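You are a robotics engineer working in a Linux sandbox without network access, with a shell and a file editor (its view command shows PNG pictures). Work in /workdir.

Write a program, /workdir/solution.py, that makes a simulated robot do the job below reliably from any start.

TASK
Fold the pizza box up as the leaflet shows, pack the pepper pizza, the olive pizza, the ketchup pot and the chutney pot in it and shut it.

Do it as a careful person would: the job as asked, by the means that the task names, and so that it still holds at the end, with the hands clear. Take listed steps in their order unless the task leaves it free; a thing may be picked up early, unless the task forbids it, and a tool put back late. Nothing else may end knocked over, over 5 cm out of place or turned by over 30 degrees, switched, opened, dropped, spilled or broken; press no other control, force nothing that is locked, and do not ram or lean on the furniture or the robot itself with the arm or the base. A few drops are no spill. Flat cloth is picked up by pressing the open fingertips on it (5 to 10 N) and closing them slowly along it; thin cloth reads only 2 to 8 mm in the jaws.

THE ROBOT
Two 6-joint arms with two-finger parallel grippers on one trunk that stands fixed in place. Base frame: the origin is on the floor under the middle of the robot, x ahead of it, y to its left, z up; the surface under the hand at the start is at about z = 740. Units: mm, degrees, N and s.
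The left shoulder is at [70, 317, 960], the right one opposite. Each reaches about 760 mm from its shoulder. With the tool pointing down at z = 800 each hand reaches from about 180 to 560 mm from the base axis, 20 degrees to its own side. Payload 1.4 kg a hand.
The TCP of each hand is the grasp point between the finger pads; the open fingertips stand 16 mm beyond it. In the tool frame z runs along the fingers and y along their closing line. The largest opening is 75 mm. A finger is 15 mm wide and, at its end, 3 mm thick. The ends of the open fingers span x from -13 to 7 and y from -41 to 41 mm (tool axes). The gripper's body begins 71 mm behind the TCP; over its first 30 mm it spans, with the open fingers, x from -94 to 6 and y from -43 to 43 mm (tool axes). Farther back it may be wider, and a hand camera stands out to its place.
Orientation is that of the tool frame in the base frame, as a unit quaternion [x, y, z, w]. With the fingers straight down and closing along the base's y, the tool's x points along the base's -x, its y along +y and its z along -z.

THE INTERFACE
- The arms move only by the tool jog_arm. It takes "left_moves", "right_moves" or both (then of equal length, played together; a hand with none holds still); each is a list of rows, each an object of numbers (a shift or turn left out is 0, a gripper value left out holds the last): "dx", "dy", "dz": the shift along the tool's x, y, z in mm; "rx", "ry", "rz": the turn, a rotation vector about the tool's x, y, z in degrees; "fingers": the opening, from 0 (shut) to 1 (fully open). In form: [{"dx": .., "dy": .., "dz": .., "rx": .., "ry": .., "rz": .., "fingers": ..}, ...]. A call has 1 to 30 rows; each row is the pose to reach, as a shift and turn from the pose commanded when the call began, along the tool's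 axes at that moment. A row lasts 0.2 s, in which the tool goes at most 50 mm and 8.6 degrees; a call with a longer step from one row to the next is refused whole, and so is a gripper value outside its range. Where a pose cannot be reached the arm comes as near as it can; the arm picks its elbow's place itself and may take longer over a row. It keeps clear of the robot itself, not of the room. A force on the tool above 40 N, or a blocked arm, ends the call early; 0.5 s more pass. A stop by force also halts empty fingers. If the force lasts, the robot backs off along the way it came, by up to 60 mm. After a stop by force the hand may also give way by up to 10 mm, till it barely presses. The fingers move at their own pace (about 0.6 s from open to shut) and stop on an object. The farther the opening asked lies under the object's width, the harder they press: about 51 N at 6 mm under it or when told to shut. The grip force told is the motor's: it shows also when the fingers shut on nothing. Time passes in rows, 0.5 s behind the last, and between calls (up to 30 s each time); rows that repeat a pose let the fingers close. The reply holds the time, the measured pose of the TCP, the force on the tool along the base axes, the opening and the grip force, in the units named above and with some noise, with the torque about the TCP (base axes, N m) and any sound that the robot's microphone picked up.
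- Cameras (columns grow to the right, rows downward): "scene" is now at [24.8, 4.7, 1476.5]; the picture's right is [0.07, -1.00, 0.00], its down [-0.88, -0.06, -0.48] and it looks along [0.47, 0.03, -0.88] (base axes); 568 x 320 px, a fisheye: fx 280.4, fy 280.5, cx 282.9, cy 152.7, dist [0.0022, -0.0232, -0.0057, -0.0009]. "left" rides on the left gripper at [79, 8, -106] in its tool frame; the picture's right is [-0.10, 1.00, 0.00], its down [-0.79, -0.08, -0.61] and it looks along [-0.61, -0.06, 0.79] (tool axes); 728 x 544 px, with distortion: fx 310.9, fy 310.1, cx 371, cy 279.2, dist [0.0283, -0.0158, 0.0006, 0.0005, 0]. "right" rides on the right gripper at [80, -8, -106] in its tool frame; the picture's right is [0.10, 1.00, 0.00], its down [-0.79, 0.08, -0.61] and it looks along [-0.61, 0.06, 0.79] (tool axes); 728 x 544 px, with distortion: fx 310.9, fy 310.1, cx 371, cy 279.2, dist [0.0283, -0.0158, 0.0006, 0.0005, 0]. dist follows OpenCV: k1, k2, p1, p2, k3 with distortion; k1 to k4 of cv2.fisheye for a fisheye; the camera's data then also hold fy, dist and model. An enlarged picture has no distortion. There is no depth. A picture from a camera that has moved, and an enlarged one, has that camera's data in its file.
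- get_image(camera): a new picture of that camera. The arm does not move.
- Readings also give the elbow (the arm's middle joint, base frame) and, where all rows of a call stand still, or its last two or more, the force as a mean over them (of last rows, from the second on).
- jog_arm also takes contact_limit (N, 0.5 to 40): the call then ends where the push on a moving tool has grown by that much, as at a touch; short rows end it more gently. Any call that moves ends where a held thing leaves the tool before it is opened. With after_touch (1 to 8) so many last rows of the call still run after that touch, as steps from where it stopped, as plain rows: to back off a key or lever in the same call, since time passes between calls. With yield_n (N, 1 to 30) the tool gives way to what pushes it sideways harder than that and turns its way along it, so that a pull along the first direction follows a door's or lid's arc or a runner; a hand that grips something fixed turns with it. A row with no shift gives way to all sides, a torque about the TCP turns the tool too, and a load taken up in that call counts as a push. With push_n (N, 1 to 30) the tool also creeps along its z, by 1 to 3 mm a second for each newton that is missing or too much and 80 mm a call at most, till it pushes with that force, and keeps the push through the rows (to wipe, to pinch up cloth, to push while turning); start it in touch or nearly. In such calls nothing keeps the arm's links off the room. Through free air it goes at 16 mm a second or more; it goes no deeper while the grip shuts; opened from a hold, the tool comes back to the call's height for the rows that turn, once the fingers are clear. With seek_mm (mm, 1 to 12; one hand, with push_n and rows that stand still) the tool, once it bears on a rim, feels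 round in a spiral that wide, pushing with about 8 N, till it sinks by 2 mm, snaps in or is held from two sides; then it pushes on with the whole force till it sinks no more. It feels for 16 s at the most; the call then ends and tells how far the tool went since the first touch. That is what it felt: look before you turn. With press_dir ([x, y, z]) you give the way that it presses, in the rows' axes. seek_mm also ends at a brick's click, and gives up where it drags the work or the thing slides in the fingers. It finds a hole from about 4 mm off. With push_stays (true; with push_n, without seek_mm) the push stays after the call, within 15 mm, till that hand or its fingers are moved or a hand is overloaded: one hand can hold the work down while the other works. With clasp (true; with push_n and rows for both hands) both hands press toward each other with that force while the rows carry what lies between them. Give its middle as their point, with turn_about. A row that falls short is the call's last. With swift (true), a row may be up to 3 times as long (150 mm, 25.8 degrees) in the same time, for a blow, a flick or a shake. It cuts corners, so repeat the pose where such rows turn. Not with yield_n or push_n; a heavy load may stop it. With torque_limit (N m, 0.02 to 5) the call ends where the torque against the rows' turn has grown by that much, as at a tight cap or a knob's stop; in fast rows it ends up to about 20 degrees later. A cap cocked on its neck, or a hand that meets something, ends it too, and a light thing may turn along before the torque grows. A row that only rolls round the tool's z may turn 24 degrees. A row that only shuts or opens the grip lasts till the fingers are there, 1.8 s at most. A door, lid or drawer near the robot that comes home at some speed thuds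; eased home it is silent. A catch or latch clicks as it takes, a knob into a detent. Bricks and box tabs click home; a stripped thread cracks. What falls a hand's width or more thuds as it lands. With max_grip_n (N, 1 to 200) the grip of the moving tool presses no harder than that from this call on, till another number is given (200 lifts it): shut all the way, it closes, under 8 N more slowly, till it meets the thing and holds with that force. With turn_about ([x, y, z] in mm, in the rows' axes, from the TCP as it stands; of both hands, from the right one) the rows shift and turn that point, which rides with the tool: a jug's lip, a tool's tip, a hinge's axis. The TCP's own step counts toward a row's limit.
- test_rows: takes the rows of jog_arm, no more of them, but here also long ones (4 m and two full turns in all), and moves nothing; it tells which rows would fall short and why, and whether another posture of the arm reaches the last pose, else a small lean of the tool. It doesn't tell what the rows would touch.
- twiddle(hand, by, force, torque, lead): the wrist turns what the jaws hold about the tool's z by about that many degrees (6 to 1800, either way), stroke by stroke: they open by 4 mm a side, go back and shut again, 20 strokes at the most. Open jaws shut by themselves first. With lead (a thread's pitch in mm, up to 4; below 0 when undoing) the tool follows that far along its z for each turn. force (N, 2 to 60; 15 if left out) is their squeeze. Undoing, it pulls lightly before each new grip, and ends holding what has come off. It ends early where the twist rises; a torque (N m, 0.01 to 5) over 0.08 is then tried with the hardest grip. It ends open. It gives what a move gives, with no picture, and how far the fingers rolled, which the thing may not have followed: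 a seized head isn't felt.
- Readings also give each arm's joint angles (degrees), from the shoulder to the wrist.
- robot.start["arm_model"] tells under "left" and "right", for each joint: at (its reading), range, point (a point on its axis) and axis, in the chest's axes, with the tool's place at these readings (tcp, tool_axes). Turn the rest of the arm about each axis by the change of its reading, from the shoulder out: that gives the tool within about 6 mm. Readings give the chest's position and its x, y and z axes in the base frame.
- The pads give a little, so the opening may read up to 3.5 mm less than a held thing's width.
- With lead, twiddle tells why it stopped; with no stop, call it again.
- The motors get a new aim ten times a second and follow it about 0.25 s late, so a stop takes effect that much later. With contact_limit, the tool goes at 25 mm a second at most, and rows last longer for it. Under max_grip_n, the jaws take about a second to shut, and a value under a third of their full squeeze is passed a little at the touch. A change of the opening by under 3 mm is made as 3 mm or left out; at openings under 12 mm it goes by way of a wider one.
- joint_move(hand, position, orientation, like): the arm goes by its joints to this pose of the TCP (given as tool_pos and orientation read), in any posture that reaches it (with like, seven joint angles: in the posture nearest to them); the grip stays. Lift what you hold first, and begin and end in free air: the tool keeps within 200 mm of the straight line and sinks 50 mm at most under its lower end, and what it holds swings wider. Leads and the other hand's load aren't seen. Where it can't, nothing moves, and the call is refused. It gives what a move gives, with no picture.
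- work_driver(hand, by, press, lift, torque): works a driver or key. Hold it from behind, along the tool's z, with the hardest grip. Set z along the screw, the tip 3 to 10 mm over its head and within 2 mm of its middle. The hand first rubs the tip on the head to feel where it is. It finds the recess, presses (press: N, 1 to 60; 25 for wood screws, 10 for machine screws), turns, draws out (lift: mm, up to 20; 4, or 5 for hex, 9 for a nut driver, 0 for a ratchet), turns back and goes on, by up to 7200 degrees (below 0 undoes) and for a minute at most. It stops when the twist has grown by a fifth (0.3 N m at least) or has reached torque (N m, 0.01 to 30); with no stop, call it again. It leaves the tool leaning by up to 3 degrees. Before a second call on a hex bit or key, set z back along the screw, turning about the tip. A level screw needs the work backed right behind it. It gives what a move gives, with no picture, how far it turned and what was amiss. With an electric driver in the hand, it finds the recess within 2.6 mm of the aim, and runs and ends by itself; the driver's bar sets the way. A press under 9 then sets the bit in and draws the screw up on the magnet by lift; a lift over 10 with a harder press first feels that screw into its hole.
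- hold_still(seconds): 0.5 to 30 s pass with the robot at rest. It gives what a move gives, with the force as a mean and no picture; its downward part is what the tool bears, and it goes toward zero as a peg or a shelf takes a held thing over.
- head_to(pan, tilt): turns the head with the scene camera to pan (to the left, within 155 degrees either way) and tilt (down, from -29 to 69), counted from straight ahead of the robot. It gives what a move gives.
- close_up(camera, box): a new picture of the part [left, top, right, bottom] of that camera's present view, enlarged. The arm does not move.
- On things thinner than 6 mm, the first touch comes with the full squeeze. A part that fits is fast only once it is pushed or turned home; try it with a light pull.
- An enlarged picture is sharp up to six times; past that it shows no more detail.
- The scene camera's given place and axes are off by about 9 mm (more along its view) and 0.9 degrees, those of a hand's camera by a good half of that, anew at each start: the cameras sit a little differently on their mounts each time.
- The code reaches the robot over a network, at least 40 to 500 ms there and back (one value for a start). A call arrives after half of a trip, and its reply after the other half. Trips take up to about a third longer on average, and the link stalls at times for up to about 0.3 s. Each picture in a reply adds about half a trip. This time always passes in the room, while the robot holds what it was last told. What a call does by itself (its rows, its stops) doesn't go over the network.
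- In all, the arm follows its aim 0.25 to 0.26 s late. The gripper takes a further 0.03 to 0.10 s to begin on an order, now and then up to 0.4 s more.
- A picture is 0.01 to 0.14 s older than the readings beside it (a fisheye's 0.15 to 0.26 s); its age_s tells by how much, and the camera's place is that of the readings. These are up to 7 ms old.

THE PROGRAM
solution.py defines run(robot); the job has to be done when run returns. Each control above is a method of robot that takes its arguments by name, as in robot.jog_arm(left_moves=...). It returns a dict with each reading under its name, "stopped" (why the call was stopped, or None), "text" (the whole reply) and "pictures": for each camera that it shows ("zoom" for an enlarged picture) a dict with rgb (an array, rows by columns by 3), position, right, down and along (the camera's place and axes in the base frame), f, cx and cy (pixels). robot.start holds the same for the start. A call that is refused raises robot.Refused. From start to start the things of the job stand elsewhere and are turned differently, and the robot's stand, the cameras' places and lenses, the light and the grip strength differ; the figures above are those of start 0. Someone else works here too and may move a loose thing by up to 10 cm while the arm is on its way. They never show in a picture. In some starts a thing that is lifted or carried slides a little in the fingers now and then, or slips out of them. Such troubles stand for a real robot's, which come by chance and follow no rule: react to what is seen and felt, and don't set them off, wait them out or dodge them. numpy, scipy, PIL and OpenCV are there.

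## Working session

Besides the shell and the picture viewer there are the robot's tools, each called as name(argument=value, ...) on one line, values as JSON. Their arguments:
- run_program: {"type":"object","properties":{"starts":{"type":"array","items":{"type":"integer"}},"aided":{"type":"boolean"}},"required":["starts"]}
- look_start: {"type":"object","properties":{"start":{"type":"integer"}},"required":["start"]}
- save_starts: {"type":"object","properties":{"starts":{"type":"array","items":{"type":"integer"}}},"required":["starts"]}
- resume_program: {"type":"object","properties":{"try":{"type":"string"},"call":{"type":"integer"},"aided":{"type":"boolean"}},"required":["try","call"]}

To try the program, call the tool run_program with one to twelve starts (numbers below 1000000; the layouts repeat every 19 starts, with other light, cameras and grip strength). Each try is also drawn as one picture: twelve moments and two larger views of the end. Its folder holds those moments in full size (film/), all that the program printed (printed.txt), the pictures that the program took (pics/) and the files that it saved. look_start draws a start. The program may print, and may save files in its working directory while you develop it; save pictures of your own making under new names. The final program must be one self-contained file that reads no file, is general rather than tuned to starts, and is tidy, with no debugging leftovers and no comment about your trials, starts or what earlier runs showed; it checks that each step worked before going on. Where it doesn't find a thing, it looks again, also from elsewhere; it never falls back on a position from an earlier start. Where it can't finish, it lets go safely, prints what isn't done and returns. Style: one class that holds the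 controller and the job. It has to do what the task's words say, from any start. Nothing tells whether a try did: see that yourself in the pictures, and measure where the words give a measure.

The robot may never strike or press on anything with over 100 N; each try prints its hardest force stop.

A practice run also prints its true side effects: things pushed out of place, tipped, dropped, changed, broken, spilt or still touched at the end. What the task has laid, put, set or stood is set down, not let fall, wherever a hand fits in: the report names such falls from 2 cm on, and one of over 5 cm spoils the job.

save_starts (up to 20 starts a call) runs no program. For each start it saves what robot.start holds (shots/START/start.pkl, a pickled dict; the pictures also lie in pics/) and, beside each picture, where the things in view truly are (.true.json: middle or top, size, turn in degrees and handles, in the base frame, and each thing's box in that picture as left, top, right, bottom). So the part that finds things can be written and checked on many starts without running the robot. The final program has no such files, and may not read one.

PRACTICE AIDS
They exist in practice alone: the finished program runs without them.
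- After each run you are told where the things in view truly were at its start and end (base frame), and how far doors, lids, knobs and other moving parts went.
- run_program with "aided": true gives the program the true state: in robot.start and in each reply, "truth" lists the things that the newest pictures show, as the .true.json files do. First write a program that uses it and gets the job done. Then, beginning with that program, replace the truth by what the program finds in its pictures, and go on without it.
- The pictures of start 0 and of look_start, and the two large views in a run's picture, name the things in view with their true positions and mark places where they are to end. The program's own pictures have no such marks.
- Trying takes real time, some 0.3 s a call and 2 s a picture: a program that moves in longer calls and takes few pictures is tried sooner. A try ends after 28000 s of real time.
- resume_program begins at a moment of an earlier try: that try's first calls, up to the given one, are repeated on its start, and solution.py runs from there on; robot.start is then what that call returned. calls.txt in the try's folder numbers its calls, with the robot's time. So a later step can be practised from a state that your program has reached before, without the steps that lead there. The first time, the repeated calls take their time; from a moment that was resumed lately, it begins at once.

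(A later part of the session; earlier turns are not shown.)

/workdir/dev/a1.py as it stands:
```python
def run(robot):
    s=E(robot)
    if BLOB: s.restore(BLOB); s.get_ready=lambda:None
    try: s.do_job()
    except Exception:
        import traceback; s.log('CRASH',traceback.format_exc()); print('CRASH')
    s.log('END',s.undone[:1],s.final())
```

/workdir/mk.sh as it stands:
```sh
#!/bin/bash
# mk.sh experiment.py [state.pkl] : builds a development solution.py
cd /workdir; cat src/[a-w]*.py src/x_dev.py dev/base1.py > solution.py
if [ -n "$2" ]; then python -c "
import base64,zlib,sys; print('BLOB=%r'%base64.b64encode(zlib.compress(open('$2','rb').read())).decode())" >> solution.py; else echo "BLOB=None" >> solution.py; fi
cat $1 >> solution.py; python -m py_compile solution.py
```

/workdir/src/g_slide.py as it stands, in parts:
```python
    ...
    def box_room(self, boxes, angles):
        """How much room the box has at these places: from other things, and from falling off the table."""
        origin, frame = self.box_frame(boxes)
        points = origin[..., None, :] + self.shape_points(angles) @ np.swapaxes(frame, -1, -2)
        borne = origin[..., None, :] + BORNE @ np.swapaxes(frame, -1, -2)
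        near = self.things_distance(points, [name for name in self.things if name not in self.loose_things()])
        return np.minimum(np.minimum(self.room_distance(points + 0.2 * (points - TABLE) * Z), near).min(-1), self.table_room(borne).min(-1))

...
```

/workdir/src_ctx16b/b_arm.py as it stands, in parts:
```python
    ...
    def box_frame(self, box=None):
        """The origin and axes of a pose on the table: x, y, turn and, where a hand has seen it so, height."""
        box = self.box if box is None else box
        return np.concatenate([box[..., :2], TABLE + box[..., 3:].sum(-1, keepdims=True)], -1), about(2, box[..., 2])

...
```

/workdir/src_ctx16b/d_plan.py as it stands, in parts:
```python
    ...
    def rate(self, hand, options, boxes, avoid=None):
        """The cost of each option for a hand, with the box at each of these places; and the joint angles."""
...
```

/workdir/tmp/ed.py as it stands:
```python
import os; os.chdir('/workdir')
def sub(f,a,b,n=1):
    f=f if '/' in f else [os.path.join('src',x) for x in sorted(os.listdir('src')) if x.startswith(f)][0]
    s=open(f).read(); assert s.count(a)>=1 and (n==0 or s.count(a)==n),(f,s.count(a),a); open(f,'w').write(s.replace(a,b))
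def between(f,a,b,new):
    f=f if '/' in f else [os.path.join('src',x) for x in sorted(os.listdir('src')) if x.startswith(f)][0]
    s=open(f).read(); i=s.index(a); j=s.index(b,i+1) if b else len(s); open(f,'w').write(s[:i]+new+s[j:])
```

run_program(starts=[76,78,79,80,81,82,83,85,87,88,90,91], aided=true)

```text
start 76: the program ran to its end; ended at 1996 s after 1041 calls; force stops 1, the hardest at 40 N; side effects: none; picture: runs/086_start76/film.png
truly, at the start (base frame, mm): pizza box middle [340.0, 123.0, 741.0], turned -179.0 degrees; pepper pizza middle [505.0, 614.0, 755.0], turned -40.0 degrees; pizza box inside top [340.0, 122.0, 743.0], turned -179.0 degrees; olive pizza middle [452.0, 547.0, 755.0], turned -36.0 degrees; ketchup pot middle [355.0, 486.0, 760.0], turned -38.0 degrees; chutney pot middle [415.0, 439.0, 760.0], turned -38.0 degrees; pizza box right back ear middle [215.0, 0.0, 741.0], turned to 0.0 degrees (shut 90.0, open 0.0); pizza box back wall middle [342.0, 1.0, 741.0], turned to -0.0 degrees (shut 90.0, open 0.0); pizza box right side middle [213.0, 121.0, 741.0], turned to 0.0 degrees (shut 90.0, open 0.0); pizza box right lid wing middle [227.0, -121.0, 741.0], turned to 0.0 degrees (shut 90.0, open 0.0); pizza box lid middle [344.0, -115.0, 741.0], turned to 0.0 degrees (shut 90.0, open 0.0); pizza box left back ear middle [468.0, 4.0, 741.0], turned to 0.0 degrees (shut 90.0, open 0.0); pizza box left side middle [466.0, 126.0, 741.0], turned to 0.0 degrees (shut 90.0, open 0.0); pizza box right front ear middle [211.0, 243.0, 741.0], turned to -0.0 degrees (shut 90.0, open 0.0); pizza box front wall middle [337.0, 245.0, 741.0], turned to -0.0 degrees (shut 90.0, open 0.0); pizza box left lid wing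 middle [461.0, -116.0, 741.0], turned to 0.0 degrees (shut 90.0, open 0.0)
truly, at the end (base frame, mm): pizza box middle [373.0, -48.0, 741.0], turned -170.0 degrees; serving tray middle [434.0, 524.0, 747.0], turned -38.0 degrees
truly, parts that move: pizza box right back ear turns from 90 (shut) to 0 (open) degrees: 0 at the start, -69.1 to 144 on the way, 89.4 at the end; pizza box back wall turns from 90 (shut) to 0 (open) degrees: -0 at the start, -1.1 to 90.5 on the way, 87.6 at the end; pizza box right side turns from 90 (shut) to 0 (open) degrees: 0 at the start, 0 to 158.1 on the way, 89.6 at the end; pizza box right lid wing turns from 90 (shut) to 0 (open) degrees: 0 at the start, 0 to 172 on the way, 95.7 at the end; pizza box lid turns from 90 (shut) to 0 (open) degrees: 0 at the start, -0.4 to 93.9 on the way, 93.9 at the end; pizza box left back ear turns from 90 (shut) to 0 (open) degrees: 0 at the start, -71.6 to 143.8 on the way, 89.5 at the end; pizza box left side turns from 90 (shut) to 0 (open) degrees: 0 at the start, 0 to 158.7 on the way, 89.5 at the end; pizza box right front ear turns from 90 (shut) to 0 (open) degrees: -0 at the start, -69.7 to 143.5 on the way, 89.6 at the end
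fold the left side: the arm was stopped: stopped in row 2 (left hand): the force on the tool passed its limit at 40 N (the readings are from after the stop); the commanded pose is now the measured one
The box is folded, packed and shut.

start 78: the program ran to its end; ended at 3671 s after 1798 calls; force stops 1, the hardest at 44 N; side effects: box goods was pushed out of place; picture: runs/086_start78/film.png
truly, at the start (base frame, mm): pizza box middle [480.0, -288.0, 741.0], turned 166.0 degrees; pepper pizza middle [434.0, 250.0, 755.0], turned 25.0 degrees; pizza box inside top [479.0, -290.0, 743.0], turned 166.0 degrees; olive pizza middle [473.0, 173.0, 755.0], turned 29.0 degrees; ketchup pot middle [487.0, 60.0, 760.0], turned 27.0 degrees; chutney pot middle [555.0, 94.0, 760.0], turned 27.0 degrees; pizza box right front ear middle [387.0, -138.0, 741.0], turned to -0.0 degrees (shut 90.0, open 0.0); pizza box right side middle [357.0, -257.0, 741.0], turned to 0.0 degrees (shut 90.0, open 0.0); pizza box front wall middle [510.0, -170.0, 741.0], turned to -0.0 degrees (shut 90.0, open 0.0); pizza box wall top middle [517.0, -143.0, 741.0], turned to -0.0 degrees (shut 90.0, open 0.0); pizza box inner wall middle [524.0, -116.0, 741.0], turned to 0.0 degrees (shut 90.0, open 0.0); pizza box right back ear middle [327.0, -375.0, 741.0], turned to 0.0 degrees (shut 90.0, open 0.0); pizza box back wall middle [450.0, -406.0, 741.0], turned to -0.0 degrees (shut 90.0, open 0.0); pizza box left front ear middle [633.0, -200.0, 741.0], turned to -0.0 degrees (shut 90.0, open 0.0); pizza box left side middle [603.0, -319.0, 741.0], turned to 0.0 degrees (shut 90.0, open 0.0); blue t-shirt middle [563.0, 499.0, 772.0], its own corners (two of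 the hem, then the upper outer ends) [[484.0, 495.0, 741.0], [556.0, 503.0, 741.0], [612.0, 401.0, 741.0], [508.0, 576.0, 741.0]], the middle of its top edge [647.0, 477.0, 745.0], 20% lying open
truly, at the end (base frame, mm): pizza box middle [451.0, 9.0, 741.0], turned -178.0 degrees; pepper pizza middle [470.0, -32.0, 754.0], turned 23.0 degrees; pizza box inside top [451.0, 7.0, 743.0], turned -178.0 degrees; olive pizza middle [472.0, 31.0, 754.0], turned 8.0 degrees; ketchup pot middle [374.0, -25.0, 759.0], turned 36.0 degrees; chutney pot middle [383.0, 22.0, 759.0], turned 48.0 degrees
truly, parts that move: pizza box right front ear turns from 90 (shut) to 0 (open) degrees: -0 at the start, -59.7 to 144.2 on the way, 89.6 at the end; pizza box right side turns from 90 (shut) to 0 (open) degrees: 0 at the start, 0 to 155 on the way, 88.8 at the end; pizza box front wall turns from 90 (shut) to 0 (open) degrees: -0 at the start, -0 to 91.3 on the way, 89.5 at the end; pizza box wall top turns from 90 (shut) to 0 (open) degrees: -0 at the start, -0.1 to 98.3 on the way, 81 at the end; pizza box inner wall turns from 90 (shut) to 0 (open) degrees: 0 at the start, -1.6 to 108 on the way, 98.1 at the end; pizza box right back ear turns from 90 (shut) to 0 (open) degrees: 0 at the start, -59.7 to 143.7 on the way, 86.1 at the end; pizza box back wall turns from 90 (shut) to 0 (open) degrees: -0 at the start, -1.9 to 90.5 on the way, 50.9 at the end; pizza box left front ear turns from 90 (shut) to 0 (open) degrees: -0 at the start, -76.1 to 144.3 on the way, 89.6 at the end
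pack the pepper pizza: the tray is not where it was
shut the lid: the box is not as it was
shut the lid: the arm was stopped: stopped in row 4 (left hand): the arm was blocked (hand on something outside); the commanded pose is now the measured one
shut the lid: the arm was stopped: stopped in row 6 (left hand): the force on the tool passed its limit at 44 N (the readings are from after the stop); the commanded pose is now the measured one
shut the lid: the arm was stopped: stopped in row 8 (left hand): the arm was blocked (hand on something outside); the commanded pose is now the measured one
shut the lid: the arm was stopped: stopped in row 4 (left hand): the arm was blocked (hand on something outside); the commanded pose is now the measured one
shut the lid: the arm was stopped: stopped in row 4 (left hand): the arm was blocked (hand on something outside); the commanded pose is now the measured one
shut the lid: the box is not as it was
see the box: the arm was stopped: left hand out of reach, approached as far as the arm can: row 2 (row 2: joint 4 at its end (1 is at the shoulder); short by 17.0 mm and 2.0 degrees)
Not done: shut the lid; press the lid home

start 79: the program did not end by itself; ended at 74 s after 39 calls; force stops 0; side effects: none; picture: runs/086_start79/film.png
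truly, at the start (base frame, mm): pizza box middle [327.0, -98.0, 741.0], turned 120.0 degrees; pepper pizza middle [608.0, 298.0, 755.0], turned -3.0 degrees; pizza box inside top [326.0, -99.0, 743.0], turned 120.0 degrees; olive pizza middle [608.0, 212.0, 755.0], turned 1.0 degrees; ketchup pot middle [569.0, 105.0, 760.0], turned -1.0 degrees; chutney pot middle [645.0, 104.0, 760.0], turned -1.0 degrees; pizza box right side middle [264.0, 12.0, 741.0], turned to 0.0 degrees (shut 90.0, open 0.0); pizza box right back ear middle [159.0, -49.0, 741.0], turned to 0.0 degrees (shut 90.0, open 0.0); pizza box back wall middle [222.0, -159.0, 741.0], turned to -0.0 degrees (shut 90.0, open 0.0); pizza box right front ear middle [370.0, 73.0, 741.0], turned to -0.0 degrees (shut 90.0, open 0.0); pizza box front wall middle [433.0, -37.0, 741.0], turned to -0.0 degrees (shut 90.0, open 0.0); pizza box wall top middle [457.0, -22.0, 741.0], turned to -0.0 degrees (shut 90.0, open 0.0); pizza box left side middle [391.0, -207.0, 741.0], turned to 0.0 degrees (shut 90.0, open 0.0); pizza box left back ear middle [286.0, -268.0, 741.0], turned to 0.0 degrees (shut 90.0, open 0.0); pizza box inner wall middle [481.0, -8.0, 741.0], turned to 0.0 degrees (shut 90.0, open 0.0); pizza box lid middle [121.0, -217.0, 741.0], turned to 0.0 degrees (shut 90.0, open 0.0)
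truly, at the end (base frame, mm): pizza box middle [327.0, -98.0, 741.0], turned 120.0 degrees; pepper pizza middle [608.0, 298.0, 755.0], turned -3.0 degrees; pizza box inside top [326.0, -99.0, 743.0], turned 120.0 degrees; olive pizza middle [608.0, 212.0, 755.0], turned 1.0 degrees; ketchup pot middle [569.0, 105.0, 760.0], turned -1.0 degrees; chutney pot middle [645.0, 104.0, 760.0], turned -1.0 degrees; pizza box left lid wing middle [177.0, -320.0, 741.0], turned to 0.0 degrees (shut 90.0, open 0.0); pizza box lid middle [121.0, -217.0, 741.0], turned to 0.0 degrees (shut 90.0, open 0.0); pizza box left back ear middle [286.0, -268.0, 741.0], turned to 0.0 degrees (shut 90.0, open 0.0)
truly, parts that move: pizza box right side turns from 90 (shut) to 0 (open) degrees: 0 at the start, 0 to 0 on the way, 0 at the end; pizza box right back ear turns from 90 (shut) to 0 (open) degrees: 0 at the start, 0 to 0 on the way, 0 at the end; pizza box back wall turns from 90 (shut) to 0 (open) degrees: -0 at the start, -0 to -0 on the way, -0 at the end; pizza box right front ear turns from 90 (shut) to 0 (open) degrees: -0 at the start, -0 to -0 on the way, -0 at the end; pizza box front wall turns from 90 (shut) to 0 (open) degrees: -0 at the start, -0 to -0 on the way, -0 at the end; pizza box wall top turns from 90 (shut) to 0 (open) degrees: -0 at the start, -0 to -0 on the way, -0 at the end; pizza box left side turns from 90 (shut) to 0 (open) degrees: 0 at the start, 0 to 0 on the way, 0 at the end; pizza box left back ear turns from 90 (shut) to 0 (open) degrees: 0 at the start, 0 to 0 on the way, 0 at the end

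start 80: the program did not end by itself; ended at 76 s after 39 calls; force stops 0; side effects: none; picture: runs/086_start80/film.png
truly, at the start (base frame, mm): pizza box middle [283.0, -137.0, 741.0], turned 130.0 degrees; pepper pizza middle [623.0, 33.0, 755.0], turned -137.0 degrees; pizza box inside top [282.0, -139.0, 743.0], turned 130.0 degrees; olive pizza middle [563.0, 94.0, 755.0], turned -133.0 degrees; ketchup pot middle [514.0, 198.0, 760.0], turned -135.0 degrees; chutney pot middle [460.0, 144.0, 760.0], turned -135.0 degrees; pizza box front wall middle [376.0, -59.0, 741.0], turned to -0.0 degrees (shut 90.0, open 0.0); pizza box wall top middle [398.0, -41.0, 741.0], turned to -0.0 degrees (shut 90.0, open 0.0); pizza box inner wall middle [419.0, -23.0, 741.0], turned to 0.0 degrees (shut 90.0, open 0.0); pizza box right side middle [201.0, -41.0, 741.0], turned to 0.0 degrees (shut 90.0, open 0.0); pizza box left side middle [365.0, -234.0, 741.0], turned to 0.0 degrees (shut 90.0, open 0.0); pizza box right front ear middle [295.0, 38.0, 741.0], turned to -0.0 degrees (shut 90.0, open 0.0); pizza box left front ear middle [458.0, -155.0, 741.0], turned to -0.0 degrees (shut 90.0, open 0.0); pizza box back wall middle [190.0, -216.0, 741.0], turned to -0.0 degrees (shut 90.0, open 0.0); pizza box left back ear middle [272.0, -312.0, 741.0], turned to 0.0 degrees (shut 90.0, open 0.0); pizza box lid middle [101.0, -291.0, 741.0], turned to 0.0 degrees (shut 90.0, open 0.0)
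truly, at the end (base frame, mm): pizza box middle [283.0, -137.0, 741.0], turned 130.0 degrees; pepper pizza middle [623.0, 33.0, 755.0], turned -137.0 degrees; pizza box inside top [282.0, -139.0, 743.0], turned 130.0 degrees; olive pizza middle [563.0, 94.0, 755.0], turned -133.0 degrees; ketchup pot middle [514.0, 198.0, 760.0], turned -135.0 degrees; chutney pot middle [460.0, 144.0, 760.0], turned -135.0 degrees; pizza box left lid wing middle [173.0, -382.0, 741.0], turned to 0.0 degrees (shut 90.0, open 0.0); pizza box lid flap middle [15.0, -363.0, 741.0], turned to 0.0 degrees (shut 90.0, open 0.0); pizza box lid middle [101.0, -291.0, 741.0], turned to 0.0 degrees (shut 90.0, open 0.0); pizza box left back ear middle [272.0, -312.0, 741.0], turned to 0.0 degrees (shut 90.0, open 0.0); pizza box back wall middle [190.0, -216.0, 741.0], turned to -0.0 degrees (shut 90.0, open 0.0)
truly, parts that move: pizza box front wall turns from 90 (shut) to 0 (open) degrees: -0 at the start, -0 to -0 on the way, -0 at the end; pizza box wall top turns from 90 (shut) to 0 (open) degrees: -0 at the start, -0 to -0 on the way, -0 at the end; pizza box inner wall turns from 90 (shut) to 0 (open) degrees: 0 at the start, 0 to 0 on the way, 0 at the end; pizza box right side turns from 90 (shut) to 0 (open) degrees: 0 at the start, 0 to 0 on the way, 0 at the end; pizza box left side turns from 90 (shut) to 0 (open) degrees: 0 at the start, 0 to 0 on the way, 0 at the end; pizza box right front ear turns from 90 (shut) to 0 (open) degrees: -0 at the start, -0 to -0 on the way, -0 at the end; pizza box left front ear turns from 90 (shut) to 0 (open) degrees: -0 at the start, -0 to -0 on the way, -0 at the end; pizza box back wall turns from 90 (shut) to 0 (open) degrees: -0 at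 the start, -0 to -0 on the way, -0 at the end

start 81: the program ran to its end; ended at 2360 s after 1405 calls; force stops 0; side effects: none; picture: runs/086_start81/film.png
truly, at the start (base frame, mm): pizza box middle [396.0, -22.0, 741.0], turned 149.0 degrees; pepper pizza middle [697.0, 324.0, 755.0], turned -9.0 degrees; pizza box inside top [395.0, -24.0, 743.0], turned 149.0 degrees; olive pizza middle [687.0, 239.0, 755.0], turned -5.0 degrees; ketchup pot middle [636.0, 136.0, 760.0], turned -7.0 degrees; chutney pot middle [712.0, 127.0, 760.0], turned -7.0 degrees; pizza box right back ear middle [225.0, -62.0, 741.0], turned to 0.0 degrees (shut 90.0, open 0.0); pizza box right side middle [287.0, 42.0, 741.0], turned to 0.0 degrees (shut 90.0, open 0.0); pizza box back wall middle [334.0, -127.0, 741.0], turned to -0.0 degrees (shut 90.0, open 0.0); pizza box right lid wing middle [172.0, -171.0, 741.0], turned to 0.0 degrees (shut 90.0, open 0.0); pizza box lid middle [274.0, -227.0, 741.0], turned to 0.0 degrees (shut 90.0, open 0.0); pizza box right front ear middle [349.0, 148.0, 741.0], turned to -0.0 degrees (shut 90.0, open 0.0); pizza box front wall middle [458.0, 83.0, 741.0], turned to -0.0 degrees (shut 90.0, open 0.0); pizza box left back ear middle [443.0, -191.0, 741.0], turned to 0.0 degrees (shut 90.0, open 0.0); pizza box left side middle [505.0, -87.0, 741.0], turned to 0.0 degrees (shut 90.0, open 0.0); pizza box wall top middle [472.0, 107.0, 741.0], turned to -0.0 degrees (shut 90.0, open 0.0)
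truly, at the end (base frame, mm): pizza box middle [452.0, 112.0, 741.0], turned 165.0 degrees; olive pizza middle [482.0, 138.0, 754.0], turned -15.0 degrees; chutney pot middle [404.0, 157.0, 759.0], turned -44.0 degrees
truly, parts that move: pizza box right back ear turns from 90 (shut) to 0 (open) degrees: 0 at the start, -32.7 to 144.2 on the way, 89.5 at the end; pizza box right side turns from 90 (shut) to 0 (open) degrees: 0 at the start, 0 to 147.8 on the way, 89.8 at the end; pizza box back wall turns from 90 (shut) to 0 (open) degrees: -0 at the start, -0.4 to 90.5 on the way, 87.7 at the end; pizza box right lid wing turns from 90 (shut) to 0 (open) degrees: 0 at the start, 0 to 172 on the way, 97.2 at the end; pizza box lid turns from 90 (shut) to 0 (open) degrees: 0 at the start, -0.1 to 94.4 on the way, 94.4 at the end; pizza box right front ear turns from 90 (shut) to 0 (open) degrees: -0 at the start, -25.9 to 142.6 on the way, 89.6 at the end; pizza box front wall turns from 90 (shut) to 0 (open) degrees: -0 at the start, -0 to 90.9 on the way, 89.5 at the end; pizza box left back ear turns from 90 (shut) to 0 (open) degrees: 0 at the start, -73.3 to 145.2 on the way, 89.7 at the end
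The box is folded, packed and shut.

start 82: the program ran to its end; ended at 892 s after 467 calls; force stops 1, the hardest at 40 N; side effects: none; picture: runs/086_start82/film.png
truly, at the start (base frame, mm): pizza box middle [341.0, -292.0, 741.0], turned 178.0 degrees; pepper pizza middle [463.0, 51.0, 755.0], turned 167.0 degrees; pizza box inside top [341.0, -294.0, 743.0], turned 178.0 degrees; olive pizza middle [480.0, 136.0, 755.0], turned 171.0 degrees; ketchup pot middle [538.0, 235.0, 760.0], turned 169.0 degrees; chutney pot middle [463.0, 249.0, 760.0], turned 169.0 degrees; pizza box front wall middle [344.0, -171.0, 741.0], turned to -0.0 degrees (shut 90.0, open 0.0); pizza box wall top middle [345.0, -142.0, 741.0], turned to -0.0 degrees (shut 90.0, open 0.0); pizza box left front ear middle [471.0, -173.0, 741.0], turned to -0.0 degrees (shut 90.0, open 0.0); pizza box left side middle [467.0, -296.0, 741.0], turned to 0.0 degrees (shut 90.0, open 0.0); pizza box inner wall middle [346.0, -114.0, 741.0], turned to 0.0 degrees (shut 90.0, open 0.0); pizza box right front ear middle [218.0, -166.0, 741.0], turned to -0.0 degrees (shut 90.0, open 0.0); pizza box right side middle [214.0, -289.0, 741.0], turned to 0.0 degrees (shut 90.0, open 0.0); pizza box back wall middle [337.0, -414.0, 741.0], turned to -0.0 degrees (shut 90.0, open 0.0); pizza box left back ear middle [464.0, -417.0, 741.0], turned to 0.0 degrees (shut 90.0, open 0.0); blue t-shirt middle [463.0, 499.0, 772.0], its own corners (two of the hem, then the upper outer ends) [[384.0, 495.0, 741.0], [456.0, 503.0, 741.0], [512.0, 401.0, 741.0], [408.0, 576.0, 741.0]], the middle of its top edge [547.0, 477.0, 745.0], 20% lying open
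truly, at the end (base frame, mm): pizza box middle [414.0, -238.0, 742.0], turned 145.0 degrees; pepper pizza middle [463.0, 51.0, 755.0], turned 167.0 degrees; pizza box inside top [413.0, -240.0, 743.0], turned 145.0 degrees; olive pizza middle [480.0, 136.0, 755.0], turned 171.0 degrees; ketchup pot middle [538.0, 235.0, 760.0], turned 169.0 degrees; chutney pot middle [463.0, 249.0, 760.0], turned 169.0 degrees; pizza box lid flap middle [214.0, -526.0, 741.0], turned to 0.0 degrees (shut 90.0, open 0.0); pizza box right lid wing middle [181.0, -370.0, 742.0], turned to 0.0 degrees (shut 90.0, open 0.0); pizza box lid middle [278.0, -434.0, 742.0], turned to -0.0 degrees (shut 90.0, open 0.0); pizza box left lid wing middle [372.0, -503.0, 742.0], turned to 0.0 degrees (shut 90.0, open 0.0); pizza box right back ear middle [248.0, -270.0, 760.0], turned to 0.0 degrees (shut 90.0, open 0.0); pizza box back wall middle [345.0, -338.0, 742.0], turned to 0.0 degrees (shut 90.0, open 0.0); blue t-shirt middle [463.0, 499.0, 772.0], its own corners (two of the hem, then the upper outer ends) [[384.0, 495.0, 741.0], [456.0, 503.0, 741.0], [512.0, 401.0, 741.0], [408.0, 576.0, 741.0]], the middle of its top edge [547.0, 477.0, 745.0], 20% lying open; pizza box left back ear middle [446.0, -399.0, 768.0], turned to -40.7 degrees (shut 90.0, open 0.0)
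truly, parts that move: pizza box front wall turns from 90 (shut) to 0 (open) degrees: -0 at the start, -0 to 0.2 on the way, 0.2 at the end; pizza box wall top turns from 90 (shut) to 0 (open) degrees: -0 at the start, -0 to -0 on the way, -0 at the end; pizza box left front ear turns from 90 (shut) to 0 (open) degrees: -0 at the start, -72.9 to -0 on the way, -40.5 at the end; pizza box left side turns from 90 (shut) to 0 (open) degrees: 0 at the start, 0 to 159.1 on the way, 94.7 at the end; pizza box inner wall turns from 90 (shut) to 0 (open) degrees: 0 at the start, 0 to 0 on the way, -0 at the end; pizza box right front ear turns from 90 (shut) to 0 (open) degrees: -0 at the start, -0 to 0.1 on the way, 0.1 at the end; pizza box right side turns from 90 (shut) to 0 (open) degrees: 0 at the start, 0 to 85.8 on the way, 47.4 at the end; pizza box back wall turns from 90 (shut) to 0 (open) degrees: -0 at the start, -0.2 to 1 on the way, 0 at the end
fold the left side: the arm was stopped: stopped in row 6 (right hand): the force on the tool passed its limit at 40 N (the readings are from after the stop); the commanded pose is now the measured one
Not done: fold the right side; turn in the left front ear; turn in the right front ear; lock the front wall; turn in the left back ear; turn in the right back ear; fold the flap; fold the left wing; fold the right wing; pack the pepper pizza; pack the olive pizza; pack the ketchup pot; pack the chutney pot; raise the back wall; shut the lid; press the lid home

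start 83: the program ran to its end; ended at 2327 s after 1229 calls; force stops 1, the hardest at 40 N; side effects: none; picture: runs/086_start83/film.png
truly, at the start (base frame, mm): pizza box middle [432.0, -180.0, 741.0], turned 141.0 degrees; pepper pizza middle [371.0, 109.0, 755.0], turned 155.0 degrees; pizza box inside top [431.0, -182.0, 743.0], turned 141.0 degrees; olive pizza middle [405.0, 188.0, 755.0], turned 159.0 degrees; ketchup pot middle [482.0, 272.0, 760.0], turned 157.0 degrees; chutney pot middle [412.0, 302.0, 760.0], turned 157.0 degrees; pizza box right side middle [333.0, -101.0, 741.0], turned to 0.0 degrees (shut 90.0, open 0.0); pizza box right back ear middle [258.0, -196.0, 741.0], turned to 0.0 degrees (shut 90.0, open 0.0); serving tray middle [412.0, 205.0, 747.0], turned 157.0 degrees; pizza box right front ear middle [410.0, -6.0, 741.0], turned to 0.0 degrees (shut 90.0, open 0.0); pizza box back wall middle [356.0, -275.0, 741.0], turned to -0.0 degrees (shut 90.0, open 0.0); pizza box front wall middle [508.0, -85.0, 741.0], turned to -0.0 degrees (shut 90.0, open 0.0); pizza box right lid wing middle [190.0, -296.0, 741.0], turned to 0.0 degrees (shut 90.0, open 0.0); pizza box wall top middle [526.0, -63.0, 741.0], turned to -0.0 degrees (shut 90.0, open 0.0); pizza box lid middle [283.0, -366.0, 741.0], turned to -0.0 degrees (shut 90.0, open 0.0); pizza box inner wall middle [544.0, -42.0, 741.0], turned to -0.0 degrees (shut 90.0, open 0.0)
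truly, at the end (base frame, mm): pizza box middle [376.0, -96.0, 741.0], turned 167.0 degrees
truly, parts that move: pizza box right side turns from 90 (shut) to 0 (open) degrees: 0 at the start, 0 to 160.2 on the way, 89.6 at the end; pizza box right back ear turns from 90 (shut) to 0 (open) degrees: 0 at the start, -76.4 to 144.2 on the way, 89.7 at the end; pizza box right front ear turns from 90 (shut) to 0 (open) degrees: 0 at the start, -76.4 to 144.2 on the way, 89.6 at the end; pizza box back wall turns from 90 (shut) to 0 (open) degrees: -0 at the start, -1.1 to 90.8 on the way, 87.7 at the end; pizza box front wall turns from 90 (shut) to 0 (open) degrees: -0 at the start, -0 to 90.7 on the way, 89.5 at the end; pizza box right lid wing turns from 90 (shut) to 0 (open) degrees: 0 at the start, 0 to 172 on the way, 97.3 at the end; pizza box wall top turns from 90 (shut) to 0 (open) degrees: -0 at the start, -0 to 98.4 on the way, 81.6 at the end; pizza box lid turns from 90 (shut) to 0 (open) degrees: -0 at the start, -0.1 to 94.4 on the way, 94.4 at the end
turn in the right back ear: the arm was stopped: stopped in row 11 (left hand): the force on the tool passed its limit at 40 N (the readings are from after the stop); the commanded pose is now the measured one
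The box is folded, packed and shut.

start 85: the program ran to its end; ended at 2668 s after 1617 calls; force stops 1, the hardest at 40 N; side effects: none; picture: runs/086_start85/film.png
truly, at the start (base frame, mm): pizza box middle [303.0, -124.0, 741.0], turned 148.0 degrees; pepper pizza middle [748.0, 64.0, 755.0], turned -127.0 degrees; pizza box inside top [302.0, -125.0, 743.0], turned 148.0 degrees; olive pizza middle [677.0, 113.0, 755.0], turned -123.0 degrees; ketchup pot middle [610.0, 206.0, 760.0], turned -125.0 degrees; chutney pot middle [567.0, 144.0, 760.0], turned -125.0 degrees; pizza box left side middle [410.0, -191.0, 741.0], turned to 0.0 degrees (shut 90.0, open 0.0); pizza box left front ear middle [475.0, -87.0, 741.0], turned to -0.0 degrees (shut 90.0, open 0.0); pizza box left back ear middle [346.0, -294.0, 741.0], turned to 0.0 degrees (shut 90.0, open 0.0); pizza box front wall middle [368.0, -21.0, 741.0], turned to -0.0 degrees (shut 90.0, open 0.0); pizza box back wall middle [238.0, -227.0, 741.0], turned to -0.0 degrees (shut 90.0, open 0.0); pizza box wall top middle [383.0, 3.0, 741.0], turned to -0.0 degrees (shut 90.0, open 0.0); box leaflet middle [468.0, -375.0, 873.0], turned -130.0 degrees; pizza box inner wall middle [398.0, 27.0, 741.0], turned to 0.0 degrees (shut 90.0, open 0.0); pizza box right side middle [196.0, -56.0, 741.0], turned to 0.0 degrees (shut 90.0, open 0.0); pizza box right front ear middle [261.0, 47.0, 741.0], turned to -0.0 degrees (shut 90.0, open 0.0)
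truly, at the end (base frame, mm): pizza box middle [378.0, 93.0, 741.0], turned -179.0 degrees; box leaflet middle [470.0, -376.0, 873.0], turned -130.0 degrees
truly, parts that move: pizza box left side turns from 90 (shut) to 0 (open) degrees: 0 at the start, 0 to 159.1 on the way, 90.4 at the end; pizza box left front ear turns from 90 (shut) to 0 (open) degrees: -0 at the start, -72.8 to 143.9 on the way, 89.6 at the end; pizza box left back ear turns from 90 (shut) to 0 (open) degrees: 0 at the start, -72.8 to 144.7 on the way, 89.5 at the end; pizza box front wall turns from 90 (shut) to 0 (open) degrees: -0 at the start, -0 to 90.6 on the way, 89.5 at the end; pizza box back wall turns from 90 (shut) to 0 (open) degrees: -0 at the start, -0.8 to 91 on the way, 87.4 at the end; pizza box wall top turns from 90 (shut) to 0 (open) degrees: -0 at the start, -0 to 98.4 on the way, 81.8 at the end; pizza box inner wall turns from 90 (shut) to 0 (open) degrees: 0 at the start, 0 to 108.8 on the way, 97.3 at the end; pizza box right side turns from 90 (shut) to 0 (open) degrees: 0 at the start, 0 to 148.3 on the way, 89.5 at the end
fold the left side: the arm was stopped: stopped in row 4 (right hand): the force on the tool passed its limit at 40 N (the readings are from after the stop); the commanded pose is now the measured one
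The box is folded, packed and shut.

start 87: the program did not end by itself; ended at 73 s after 39 calls; force stops 0; side effects: none; picture: runs/086_start87/film.png
truly, at the start (base frame, mm): pizza box middle [323.0, -77.0, 741.0], turned 136.0 degrees; pepper pizza middle [721.0, 258.0, 755.0], turned -62.0 degrees; pizza box inside top [321.0, -78.0, 743.0], turned 136.0 degrees; olive pizza middle [647.0, 214.0, 755.0], turned -58.0 degrees; ketchup pot middle [534.0, 192.0, 760.0], turned -60.0 degrees; chutney pot middle [573.0, 127.0, 760.0], turned -60.0 degrees; pizza box back wall middle [238.0, -165.0, 741.0], turned to -0.0 degrees (shut 90.0, open 0.0); pizza box left side middle [414.0, -165.0, 741.0], turned to 0.0 degrees (shut 90.0, open 0.0); pizza box front wall middle [407.0, 10.0, 741.0], turned to -0.0 degrees (shut 90.0, open 0.0); pizza box right side middle [232.0, 11.0, 741.0], turned to 0.0 degrees (shut 90.0, open 0.0); pizza box wall top middle [427.0, 31.0, 741.0], turned to -0.0 degrees (shut 90.0, open 0.0); pizza box left back ear middle [329.0, -252.0, 741.0], turned to 0.0 degrees (shut 90.0, open 0.0); pizza box left front ear middle [499.0, -77.0, 741.0], turned to -0.0 degrees (shut 90.0, open 0.0); pizza box right front ear middle [317.0, 99.0, 741.0], turned to -0.0 degrees (shut 90.0, open 0.0); pizza box inner wall middle [447.0, 51.0, 741.0], turned to 0.0 degrees (shut 90.0, open 0.0); pizza box lid middle [157.0, -248.0, 741.0], turned to 0.0 degrees (shut 90.0, open 0.0)
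truly, at the end (base frame, mm): pizza box middle [323.0, -77.0, 741.0], turned 136.0 degrees; pepper pizza middle [721.0, 258.0, 755.0], turned -62.0 degrees; pizza box inside top [321.0, -78.0, 743.0], turned 136.0 degrees; olive pizza middle [647.0, 214.0, 755.0], turned -58.0 degrees; ketchup pot middle [534.0, 192.0, 760.0], turned -60.0 degrees; chutney pot middle [573.0, 127.0, 760.0], turned -60.0 degrees; pizza box left lid wing middle [238.0, -332.0, 741.0], turned to 0.0 degrees (shut 90.0, open 0.0); pizza box lid middle [157.0, -248.0, 741.0], turned to 0.0 degrees (shut 90.0, open 0.0); pizza box left back ear middle [329.0, -252.0, 741.0], turned to 0.0 degrees (shut 90.0, open 0.0)
truly, parts that move: pizza box back wall turns from 90 (shut) to 0 (open) degrees: -0 at the start, -0 to -0 on the way, -0 at the end; pizza box left side turns from 90 (shut) to 0 (open) degrees: 0 at the start, 0 to 0 on the way, 0 at the end; pizza box front wall turns from 90 (shut) to 0 (open) degrees: -0 at the start, -0 to -0 on the way, -0 at the end; pizza box right side turns from 90 (shut) to 0 (open) degrees: 0 at the start, 0 to 0 on the way, 0 at the end; pizza box wall top turns from 90 (shut) to 0 (open) degrees: -0 at the start, -0 to -0 on the way, -0 at the end; pizza box left back ear turns from 90 (shut) to 0 (open) degrees: 0 at the start, 0 to 0 on the way, 0 at the end; pizza box left front ear turns from 90 (shut) to 0 (open) degrees: -0 at the start, -0 to -0 on the way, -0 at the end; pizza box right front ear turns from 90 (shut) to 0 (open) degrees: -0 at the start, -0 to -0 on the way, -0 at the end

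start 88: the program did not end by itself; ended at 90 s after 40 calls; force stops 0; side effects: none; picture: runs/086_start88/film.png
truly, at the start (base frame, mm): pizza box middle [360.0, -79.0, 741.0], turned 134.0 degrees; pepper pizza middle [713.0, -39.0, 755.0], turned -149.0 degrees; pizza box inside top [359.0, -80.0, 743.0], turned 134.0 degrees; olive pizza middle [666.0, 33.0, 755.0], turned -145.0 degrees; ketchup pot middle [638.0, 144.0, 760.0], turned -147.0 degrees; chutney pot middle [575.0, 102.0, 760.0], turned -147.0 degrees; pizza box left back ear middle [362.0, -254.0, 741.0], turned to 0.0 degrees (shut 90.0, open 0.0); pizza box back wall middle [273.0, -164.0, 741.0], turned to -0.0 degrees (shut 90.0, open 0.0); pizza box left side middle [449.0, -169.0, 741.0], turned to 0.0 degrees (shut 90.0, open 0.0); pizza box left lid wing middle [269.0, -331.0, 741.0], turned to 0.0 degrees (shut 90.0, open 0.0); pizza box lid middle [190.0, -246.0, 741.0], turned to 0.0 degrees (shut 90.0, open 0.0); pizza box right back ear middle [185.0, -73.0, 741.0], turned to 0.0 degrees (shut 90.0, open 0.0); pizza box right side middle [272.0, 12.0, 741.0], turned to 0.0 degrees (shut 90.0, open 0.0); pizza box front wall middle [447.0, 6.0, 741.0], turned to -0.0 degrees (shut 90.0, open 0.0); pizza box left front ear middle [536.0, -83.0, 741.0], turned to -0.0 degrees (shut 90.0, open 0.0); box leaflet middle [497.0, -402.0, 873.0], turned -141.0 degrees
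truly, at the end (base frame, mm): pizza box middle [360.0, -79.0, 741.0], turned 134.0 degrees; pepper pizza middle [713.0, -39.0, 755.0], turned -149.0 degrees; pizza box inside top [359.0, -80.0, 743.0], turned 134.0 degrees; olive pizza middle [666.0, 33.0, 755.0], turned -145.0 degrees; ketchup pot middle [638.0, 144.0, 760.0], turned -147.0 degrees; chutney pot middle [575.0, 102.0, 760.0], turned -147.0 degrees; pizza box left lid wing middle [269.0, -331.0, 741.0], turned to 0.0 degrees (shut 90.0, open 0.0); pizza box lid middle [190.0, -246.0, 741.0], turned to 0.0 degrees (shut 90.0, open 0.0); box leaflet middle [497.0, -402.0, 873.0], turned -141.0 degrees
truly, parts that move: pizza box left back ear turns from 90 (shut) to 0 (open) degrees: 0 at the start, 0 to 0 on the way, 0 at the end; pizza box back wall turns from 90 (shut) to 0 (open) degrees: -0 at the start, -0 to -0 on the way, -0 at the end; pizza box left side turns from 90 (shut) to 0 (open) degrees: 0 at the start, 0 to 0 on the way, 0 at the end; pizza box left lid wing turns from 90 (shut) to 0 (open) degrees: 0 at the start, 0 to 0 on the way, 0 at the end; pizza box lid turns from 90 (shut) to 0 (open) degrees: 0 at the start, 0 to 0 on the way, 0 at the end; pizza box right back ear turns from 90 (shut) to 0 (open) degrees: 0 at the start, 0 to 0 on the way, 0 at the end; pizza box right side turns from 90 (shut) to 0 (open) degrees: 0 at the start, 0 to 0 on the way, 0 at the end; pizza box front wall turns from 90 (shut) to 0 (open) degrees: -0 at the start, -0 to -0 on the way, -0 at the end

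start 90: the program ran to its end; ended at 2100 s after 1070 calls; force stops 0; side effects: none; picture: runs/086_start90/film.png
truly, at the start (base frame, mm): pizza box middle [387.0, -235.0, 741.0], turned 176.0 degrees; pepper pizza middle [515.0, 114.0, 755.0], turned -111.0 degrees; pizza box inside top [387.0, -237.0, 743.0], turned 176.0 degrees; olive pizza middle [434.0, 141.0, 755.0], turned -107.0 degrees; ketchup pot middle [344.0, 212.0, 760.0], turned -109.0 degrees; chutney pot middle [319.0, 140.0, 760.0], turned -109.0 degrees; blue t-shirt middle [513.0, 550.0, 772.0], its own corners (two of the hem, then the upper outer ends) [[434.0, 545.0, 741.0], [506.0, 554.0, 741.0], [562.0, 451.0, 741.0], [458.0, 626.0, 741.0]], the middle of its top edge [597.0, 527.0, 745.0], 20% lying open; pizza box right front ear middle [269.0, -104.0, 741.0], turned to -0.0 degrees (shut 90.0, open 0.0); pizza box front wall middle [395.0, -113.0, 741.0], turned to -0.0 degrees (shut 90.0, open 0.0); pizza box right side middle [260.0, -226.0, 741.0], turned to -0.0 degrees (shut 90.0, open 0.0); pizza box wall top middle [397.0, -85.0, 741.0], turned to -0.0 degrees (shut 90.0, open 0.0); pizza box inner wall middle [399.0, -57.0, 741.0], turned to 0.0 degrees (shut 90.0, open 0.0); pizza box right back ear middle [252.0, -347.0, 741.0], turned to 0.0 degrees (shut 90.0, open 0.0); pizza box left front ear middle [521.0, -121.0, 741.0], turned to -0.0 degrees (shut 90.0, open 0.0); pizza box back wall middle [378.0, -356.0, 741.0], turned to -0.0 degrees (shut 90.0, open 0.0); pizza box left side middle [513.0, -243.0, 741.0], turned to 0.0 degrees (shut 90.0, open 0.0)
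truly, at the end (base frame, mm): pizza box middle [372.0, -109.0, 741.0], turned 164.0 degrees
truly, parts that move: pizza box right front ear turns from 90 (shut) to 0 (open) degrees: -0 at the start, -69.7 to 144.7 on the way, 89.6 at the end; pizza box front wall turns from 90 (shut) to 0 (open) degrees: -0 at the start, -0 to 90.5 on the way, 89.5 at the end; pizza box right side turns from 90 (shut) to 0 (open) degrees: -0 at the start, -0 to 158.6 on the way, 89.6 at the end; pizza box wall top turns from 90 (shut) to 0 (open) degrees: -0 at the start, -0 to 98.3 on the way, 81.3 at the end; pizza box inner wall turns from 90 (shut) to 0 (open) degrees: 0 at the start, -1.5 to 110.9 on the way, 97.8 at the end; pizza box right back ear turns from 90 (shut) to 0 (open) degrees: 0 at the start, -71.2 to 144.7 on the way, 89.5 at the end; pizza box left front ear turns from 90 (shut) to 0 (open) degrees: -0 at the start, -73.5 to 144.1 on the way, 89.6 at the end; pizza box back wall turns from 90 (shut) to 0 (open) degrees: -0 at the start, -0.7 to 90.5 on the way, 87.6 at the end
The box is folded, packed and shut.

start 91: the program did not end by itself; ended at 78 s after 40 calls; force stops 0; side effects: none; picture: runs/086_start91/film.png
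truly, at the start (base frame, mm): pizza box middle [307.0, -143.0, 741.0], turned 116.0 degrees; pepper pizza middle [650.0, 54.0, 755.0], turned -169.0 degrees; pizza box inside top [306.0, -144.0, 743.0], turned 116.0 degrees; olive pizza middle [630.0, 137.0, 755.0], turned -165.0 degrees; ketchup pot middle [642.0, 251.0, 760.0], turned -167.0 degrees; chutney pot middle [568.0, 234.0, 760.0], turned -167.0 degrees; pizza box right side middle [252.0, -30.0, 741.0], turned to 0.0 degrees (shut 90.0, open 0.0); pizza box front wall middle [417.0, -90.0, 741.0], turned to -0.0 degrees (shut 90.0, open 0.0); pizza box right front ear middle [362.0, 24.0, 741.0], turned to -0.0 degrees (shut 90.0, open 0.0); pizza box wall top middle [442.0, -78.0, 741.0], turned to -0.0 degrees (shut 90.0, open 0.0); pizza box inner wall middle [467.0, -65.0, 741.0], turned to 0.0 degrees (shut 90.0, open 0.0); pizza box back wall middle [198.0, -197.0, 741.0], turned to -0.0 degrees (shut 90.0, open 0.0); pizza box left side middle [363.0, -257.0, 741.0], turned to 0.0 degrees (shut 90.0, open 0.0); pizza box left front ear middle [473.0, -203.0, 741.0], turned to -0.0 degrees (shut 90.0, open 0.0); pizza box left back ear middle [254.0, -310.0, 741.0], turned to 0.0 degrees (shut 90.0, open 0.0); serving tray middle [626.0, 155.0, 747.0], turned -167.0 degrees
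truly, at the end (base frame, mm): pizza box middle [307.0, -143.0, 741.0], turned 116.0 degrees; pepper pizza middle [650.0, 54.0, 755.0], turned -169.0 degrees; pizza box inside top [306.0, -144.0, 743.0], turned 116.0 degrees; olive pizza middle [630.0, 137.0, 755.0], turned -165.0 degrees; ketchup pot middle [642.0, 251.0, 760.0], turned -167.0 degrees; chutney pot middle [568.0, 234.0, 760.0], turned -167.0 degrees; pizza box left lid wing middle [141.0, -354.0, 741.0], turned to 0.0 degrees (shut 90.0, open 0.0); pizza box left back ear middle [254.0, -310.0, 741.0], turned to 0.0 degrees (shut 90.0, open 0.0); pizza box lid middle [93.0, -248.0, 741.0], turned to 0.0 degrees (shut 90.0, open 0.0); box leaflet middle [461.0, -410.0, 873.0], turned -137.0 degrees; pizza box back wall middle [198.0, -197.0, 741.0], turned to -0.0 degrees (shut 90.0, open 0.0)
truly, parts that move: pizza box right side turns from 90 (shut) to 0 (open) degrees: 0 at the start, 0 to 0 on the way, 0 at the end; pizza box front wall turns from 90 (shut) to 0 (open) degrees: -0 at the start, -0 to -0 on the way, -0 at the end; pizza box right front ear turns from 90 (shut) to 0 (open) degrees: -0 at the start, -0 to -0 on the way, -0 at the end; pizza box wall top turns from 90 (shut) to 0 (open) degrees: -0 at the start, -0 to -0 on the way, -0 at the end; pizza box inner wall turns from 90 (shut) to 0 (open) degrees: 0 at the start, 0 to 0 on the way, 0 at the end; pizza box back wall turns from 90 (shut) to 0 (open) degrees: -0 at the start, -0 to -0 on the way, -0 at the end; pizza box left side turns from 90 (shut) to 0 (open) degrees: 0 at the start, 0 to 0 on the way, 0 at the end; pizza box left front ear turns from 90 (shut) to 0 (open) degrees: -0 at the start, -0 to -0 on the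 way, -0 at the end
```

```bash
cd /workdir; for s in 79 80 87 88 91; do echo == $s; ls runs/086_start$s | tr '\n' ' ' | cut -c1-300; echo; tail -c 600 runs/086_start$s/printed.txt; tail -n 2 runs/086_start$s/log.txt | cut -c1-250; done; free -m; nproc
```

```text
== 79
calls.txt film film.png log.txt pics printed.txt rec_0037_001.pkl rec_0039_002.pkl rec_0039_003.pkl solution.py 

[39 71s] thing 2 scene ketchup pot 0.65 [-1.7 -0.5]
[39 71s] thing 2 scene chutney pot 0.75 [-2.  -0.2]
== 80
calls.txt film film.png log.txt pics printed.txt rec_0037_001.pkl rec_0039_002.pkl rec_0039_003.pkl solution.py 

[39 74s] thing 2 scene chutney pot 0.79 [-0.  -0.8]
[39 74s] thing 3 scene chutney pot 0.23 [-301.  -323.4]
== 87
calls.txt film film.png log.txt pics printed.txt rec_0037_001.pkl rec_0039_002.pkl rec_0039_003.pkl solution.py 

[39 71s] thing 2 scene ketchup pot 0.71 [0.9 1.4]
[39 71s] thing 2 scene chutney pot 0.85 [0.8 0.8]
== 88
calls.txt film film.png log.txt pics printed.txt rec_0038_001.pkl rec_0040_002.pkl rec_0040_003.pkl solution.py 

[40 86s] thing 2 scene ketchup pot 0.71 [ 2.9 -1.1]
[40 86s] thing 2 scene chutney pot 0.84 [ 1.9 -0.6]
== 91
calls.txt film film.png log.txt pics printed.txt rec_0038_001.pkl rec_0040_002.pkl rec_0040_003.pkl solution.py 

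[40 76s] thing 2 scene ketchup pot 0.55 [2.8 2.5]
[40 76s] thing 2 scene chutney pot 0.77 [2.  1.7]
               total        used        free      shared  buff/cache   available
Mem:            3984         328        3691          13         177        3656
Swap:              0           0           0
2
```

```bash
cd /workdir; cat > tmp/p18c.py <<'E'
from ed import *
sub('d_','''        origin, frame = self.box_frame(boxes)
        frame = frame[:, None, None]
        tcp''','''        if len(boxes) > 1 and len(boxes) * len(options) > 3000:
            halves = [self.rate(hand, options, half, avoid) for half in np.array_split(boxes, 2)]
            return [np.concatenate(parts) for parts in zip(*halves)]
        origin, frame = self.box_frame(boxes)
        frame = frame[:, None, None]
        tcp''')
E
cd tmp && python p18c.py && cd .. && ./mk.sh dev/a1.py && python tmp/q5.py
```

```text
loaded 94 MB 0.6 s
placements 915 115 MB 0.9 s
side 211 MB 8.6 s
straddle 211 MB 13.2 s
placements 762 211 MB 14.8 s
packing 211 MB 20.3 s
raise 307 MB 26.8 s
tuck 307 MB 33.8 s
```

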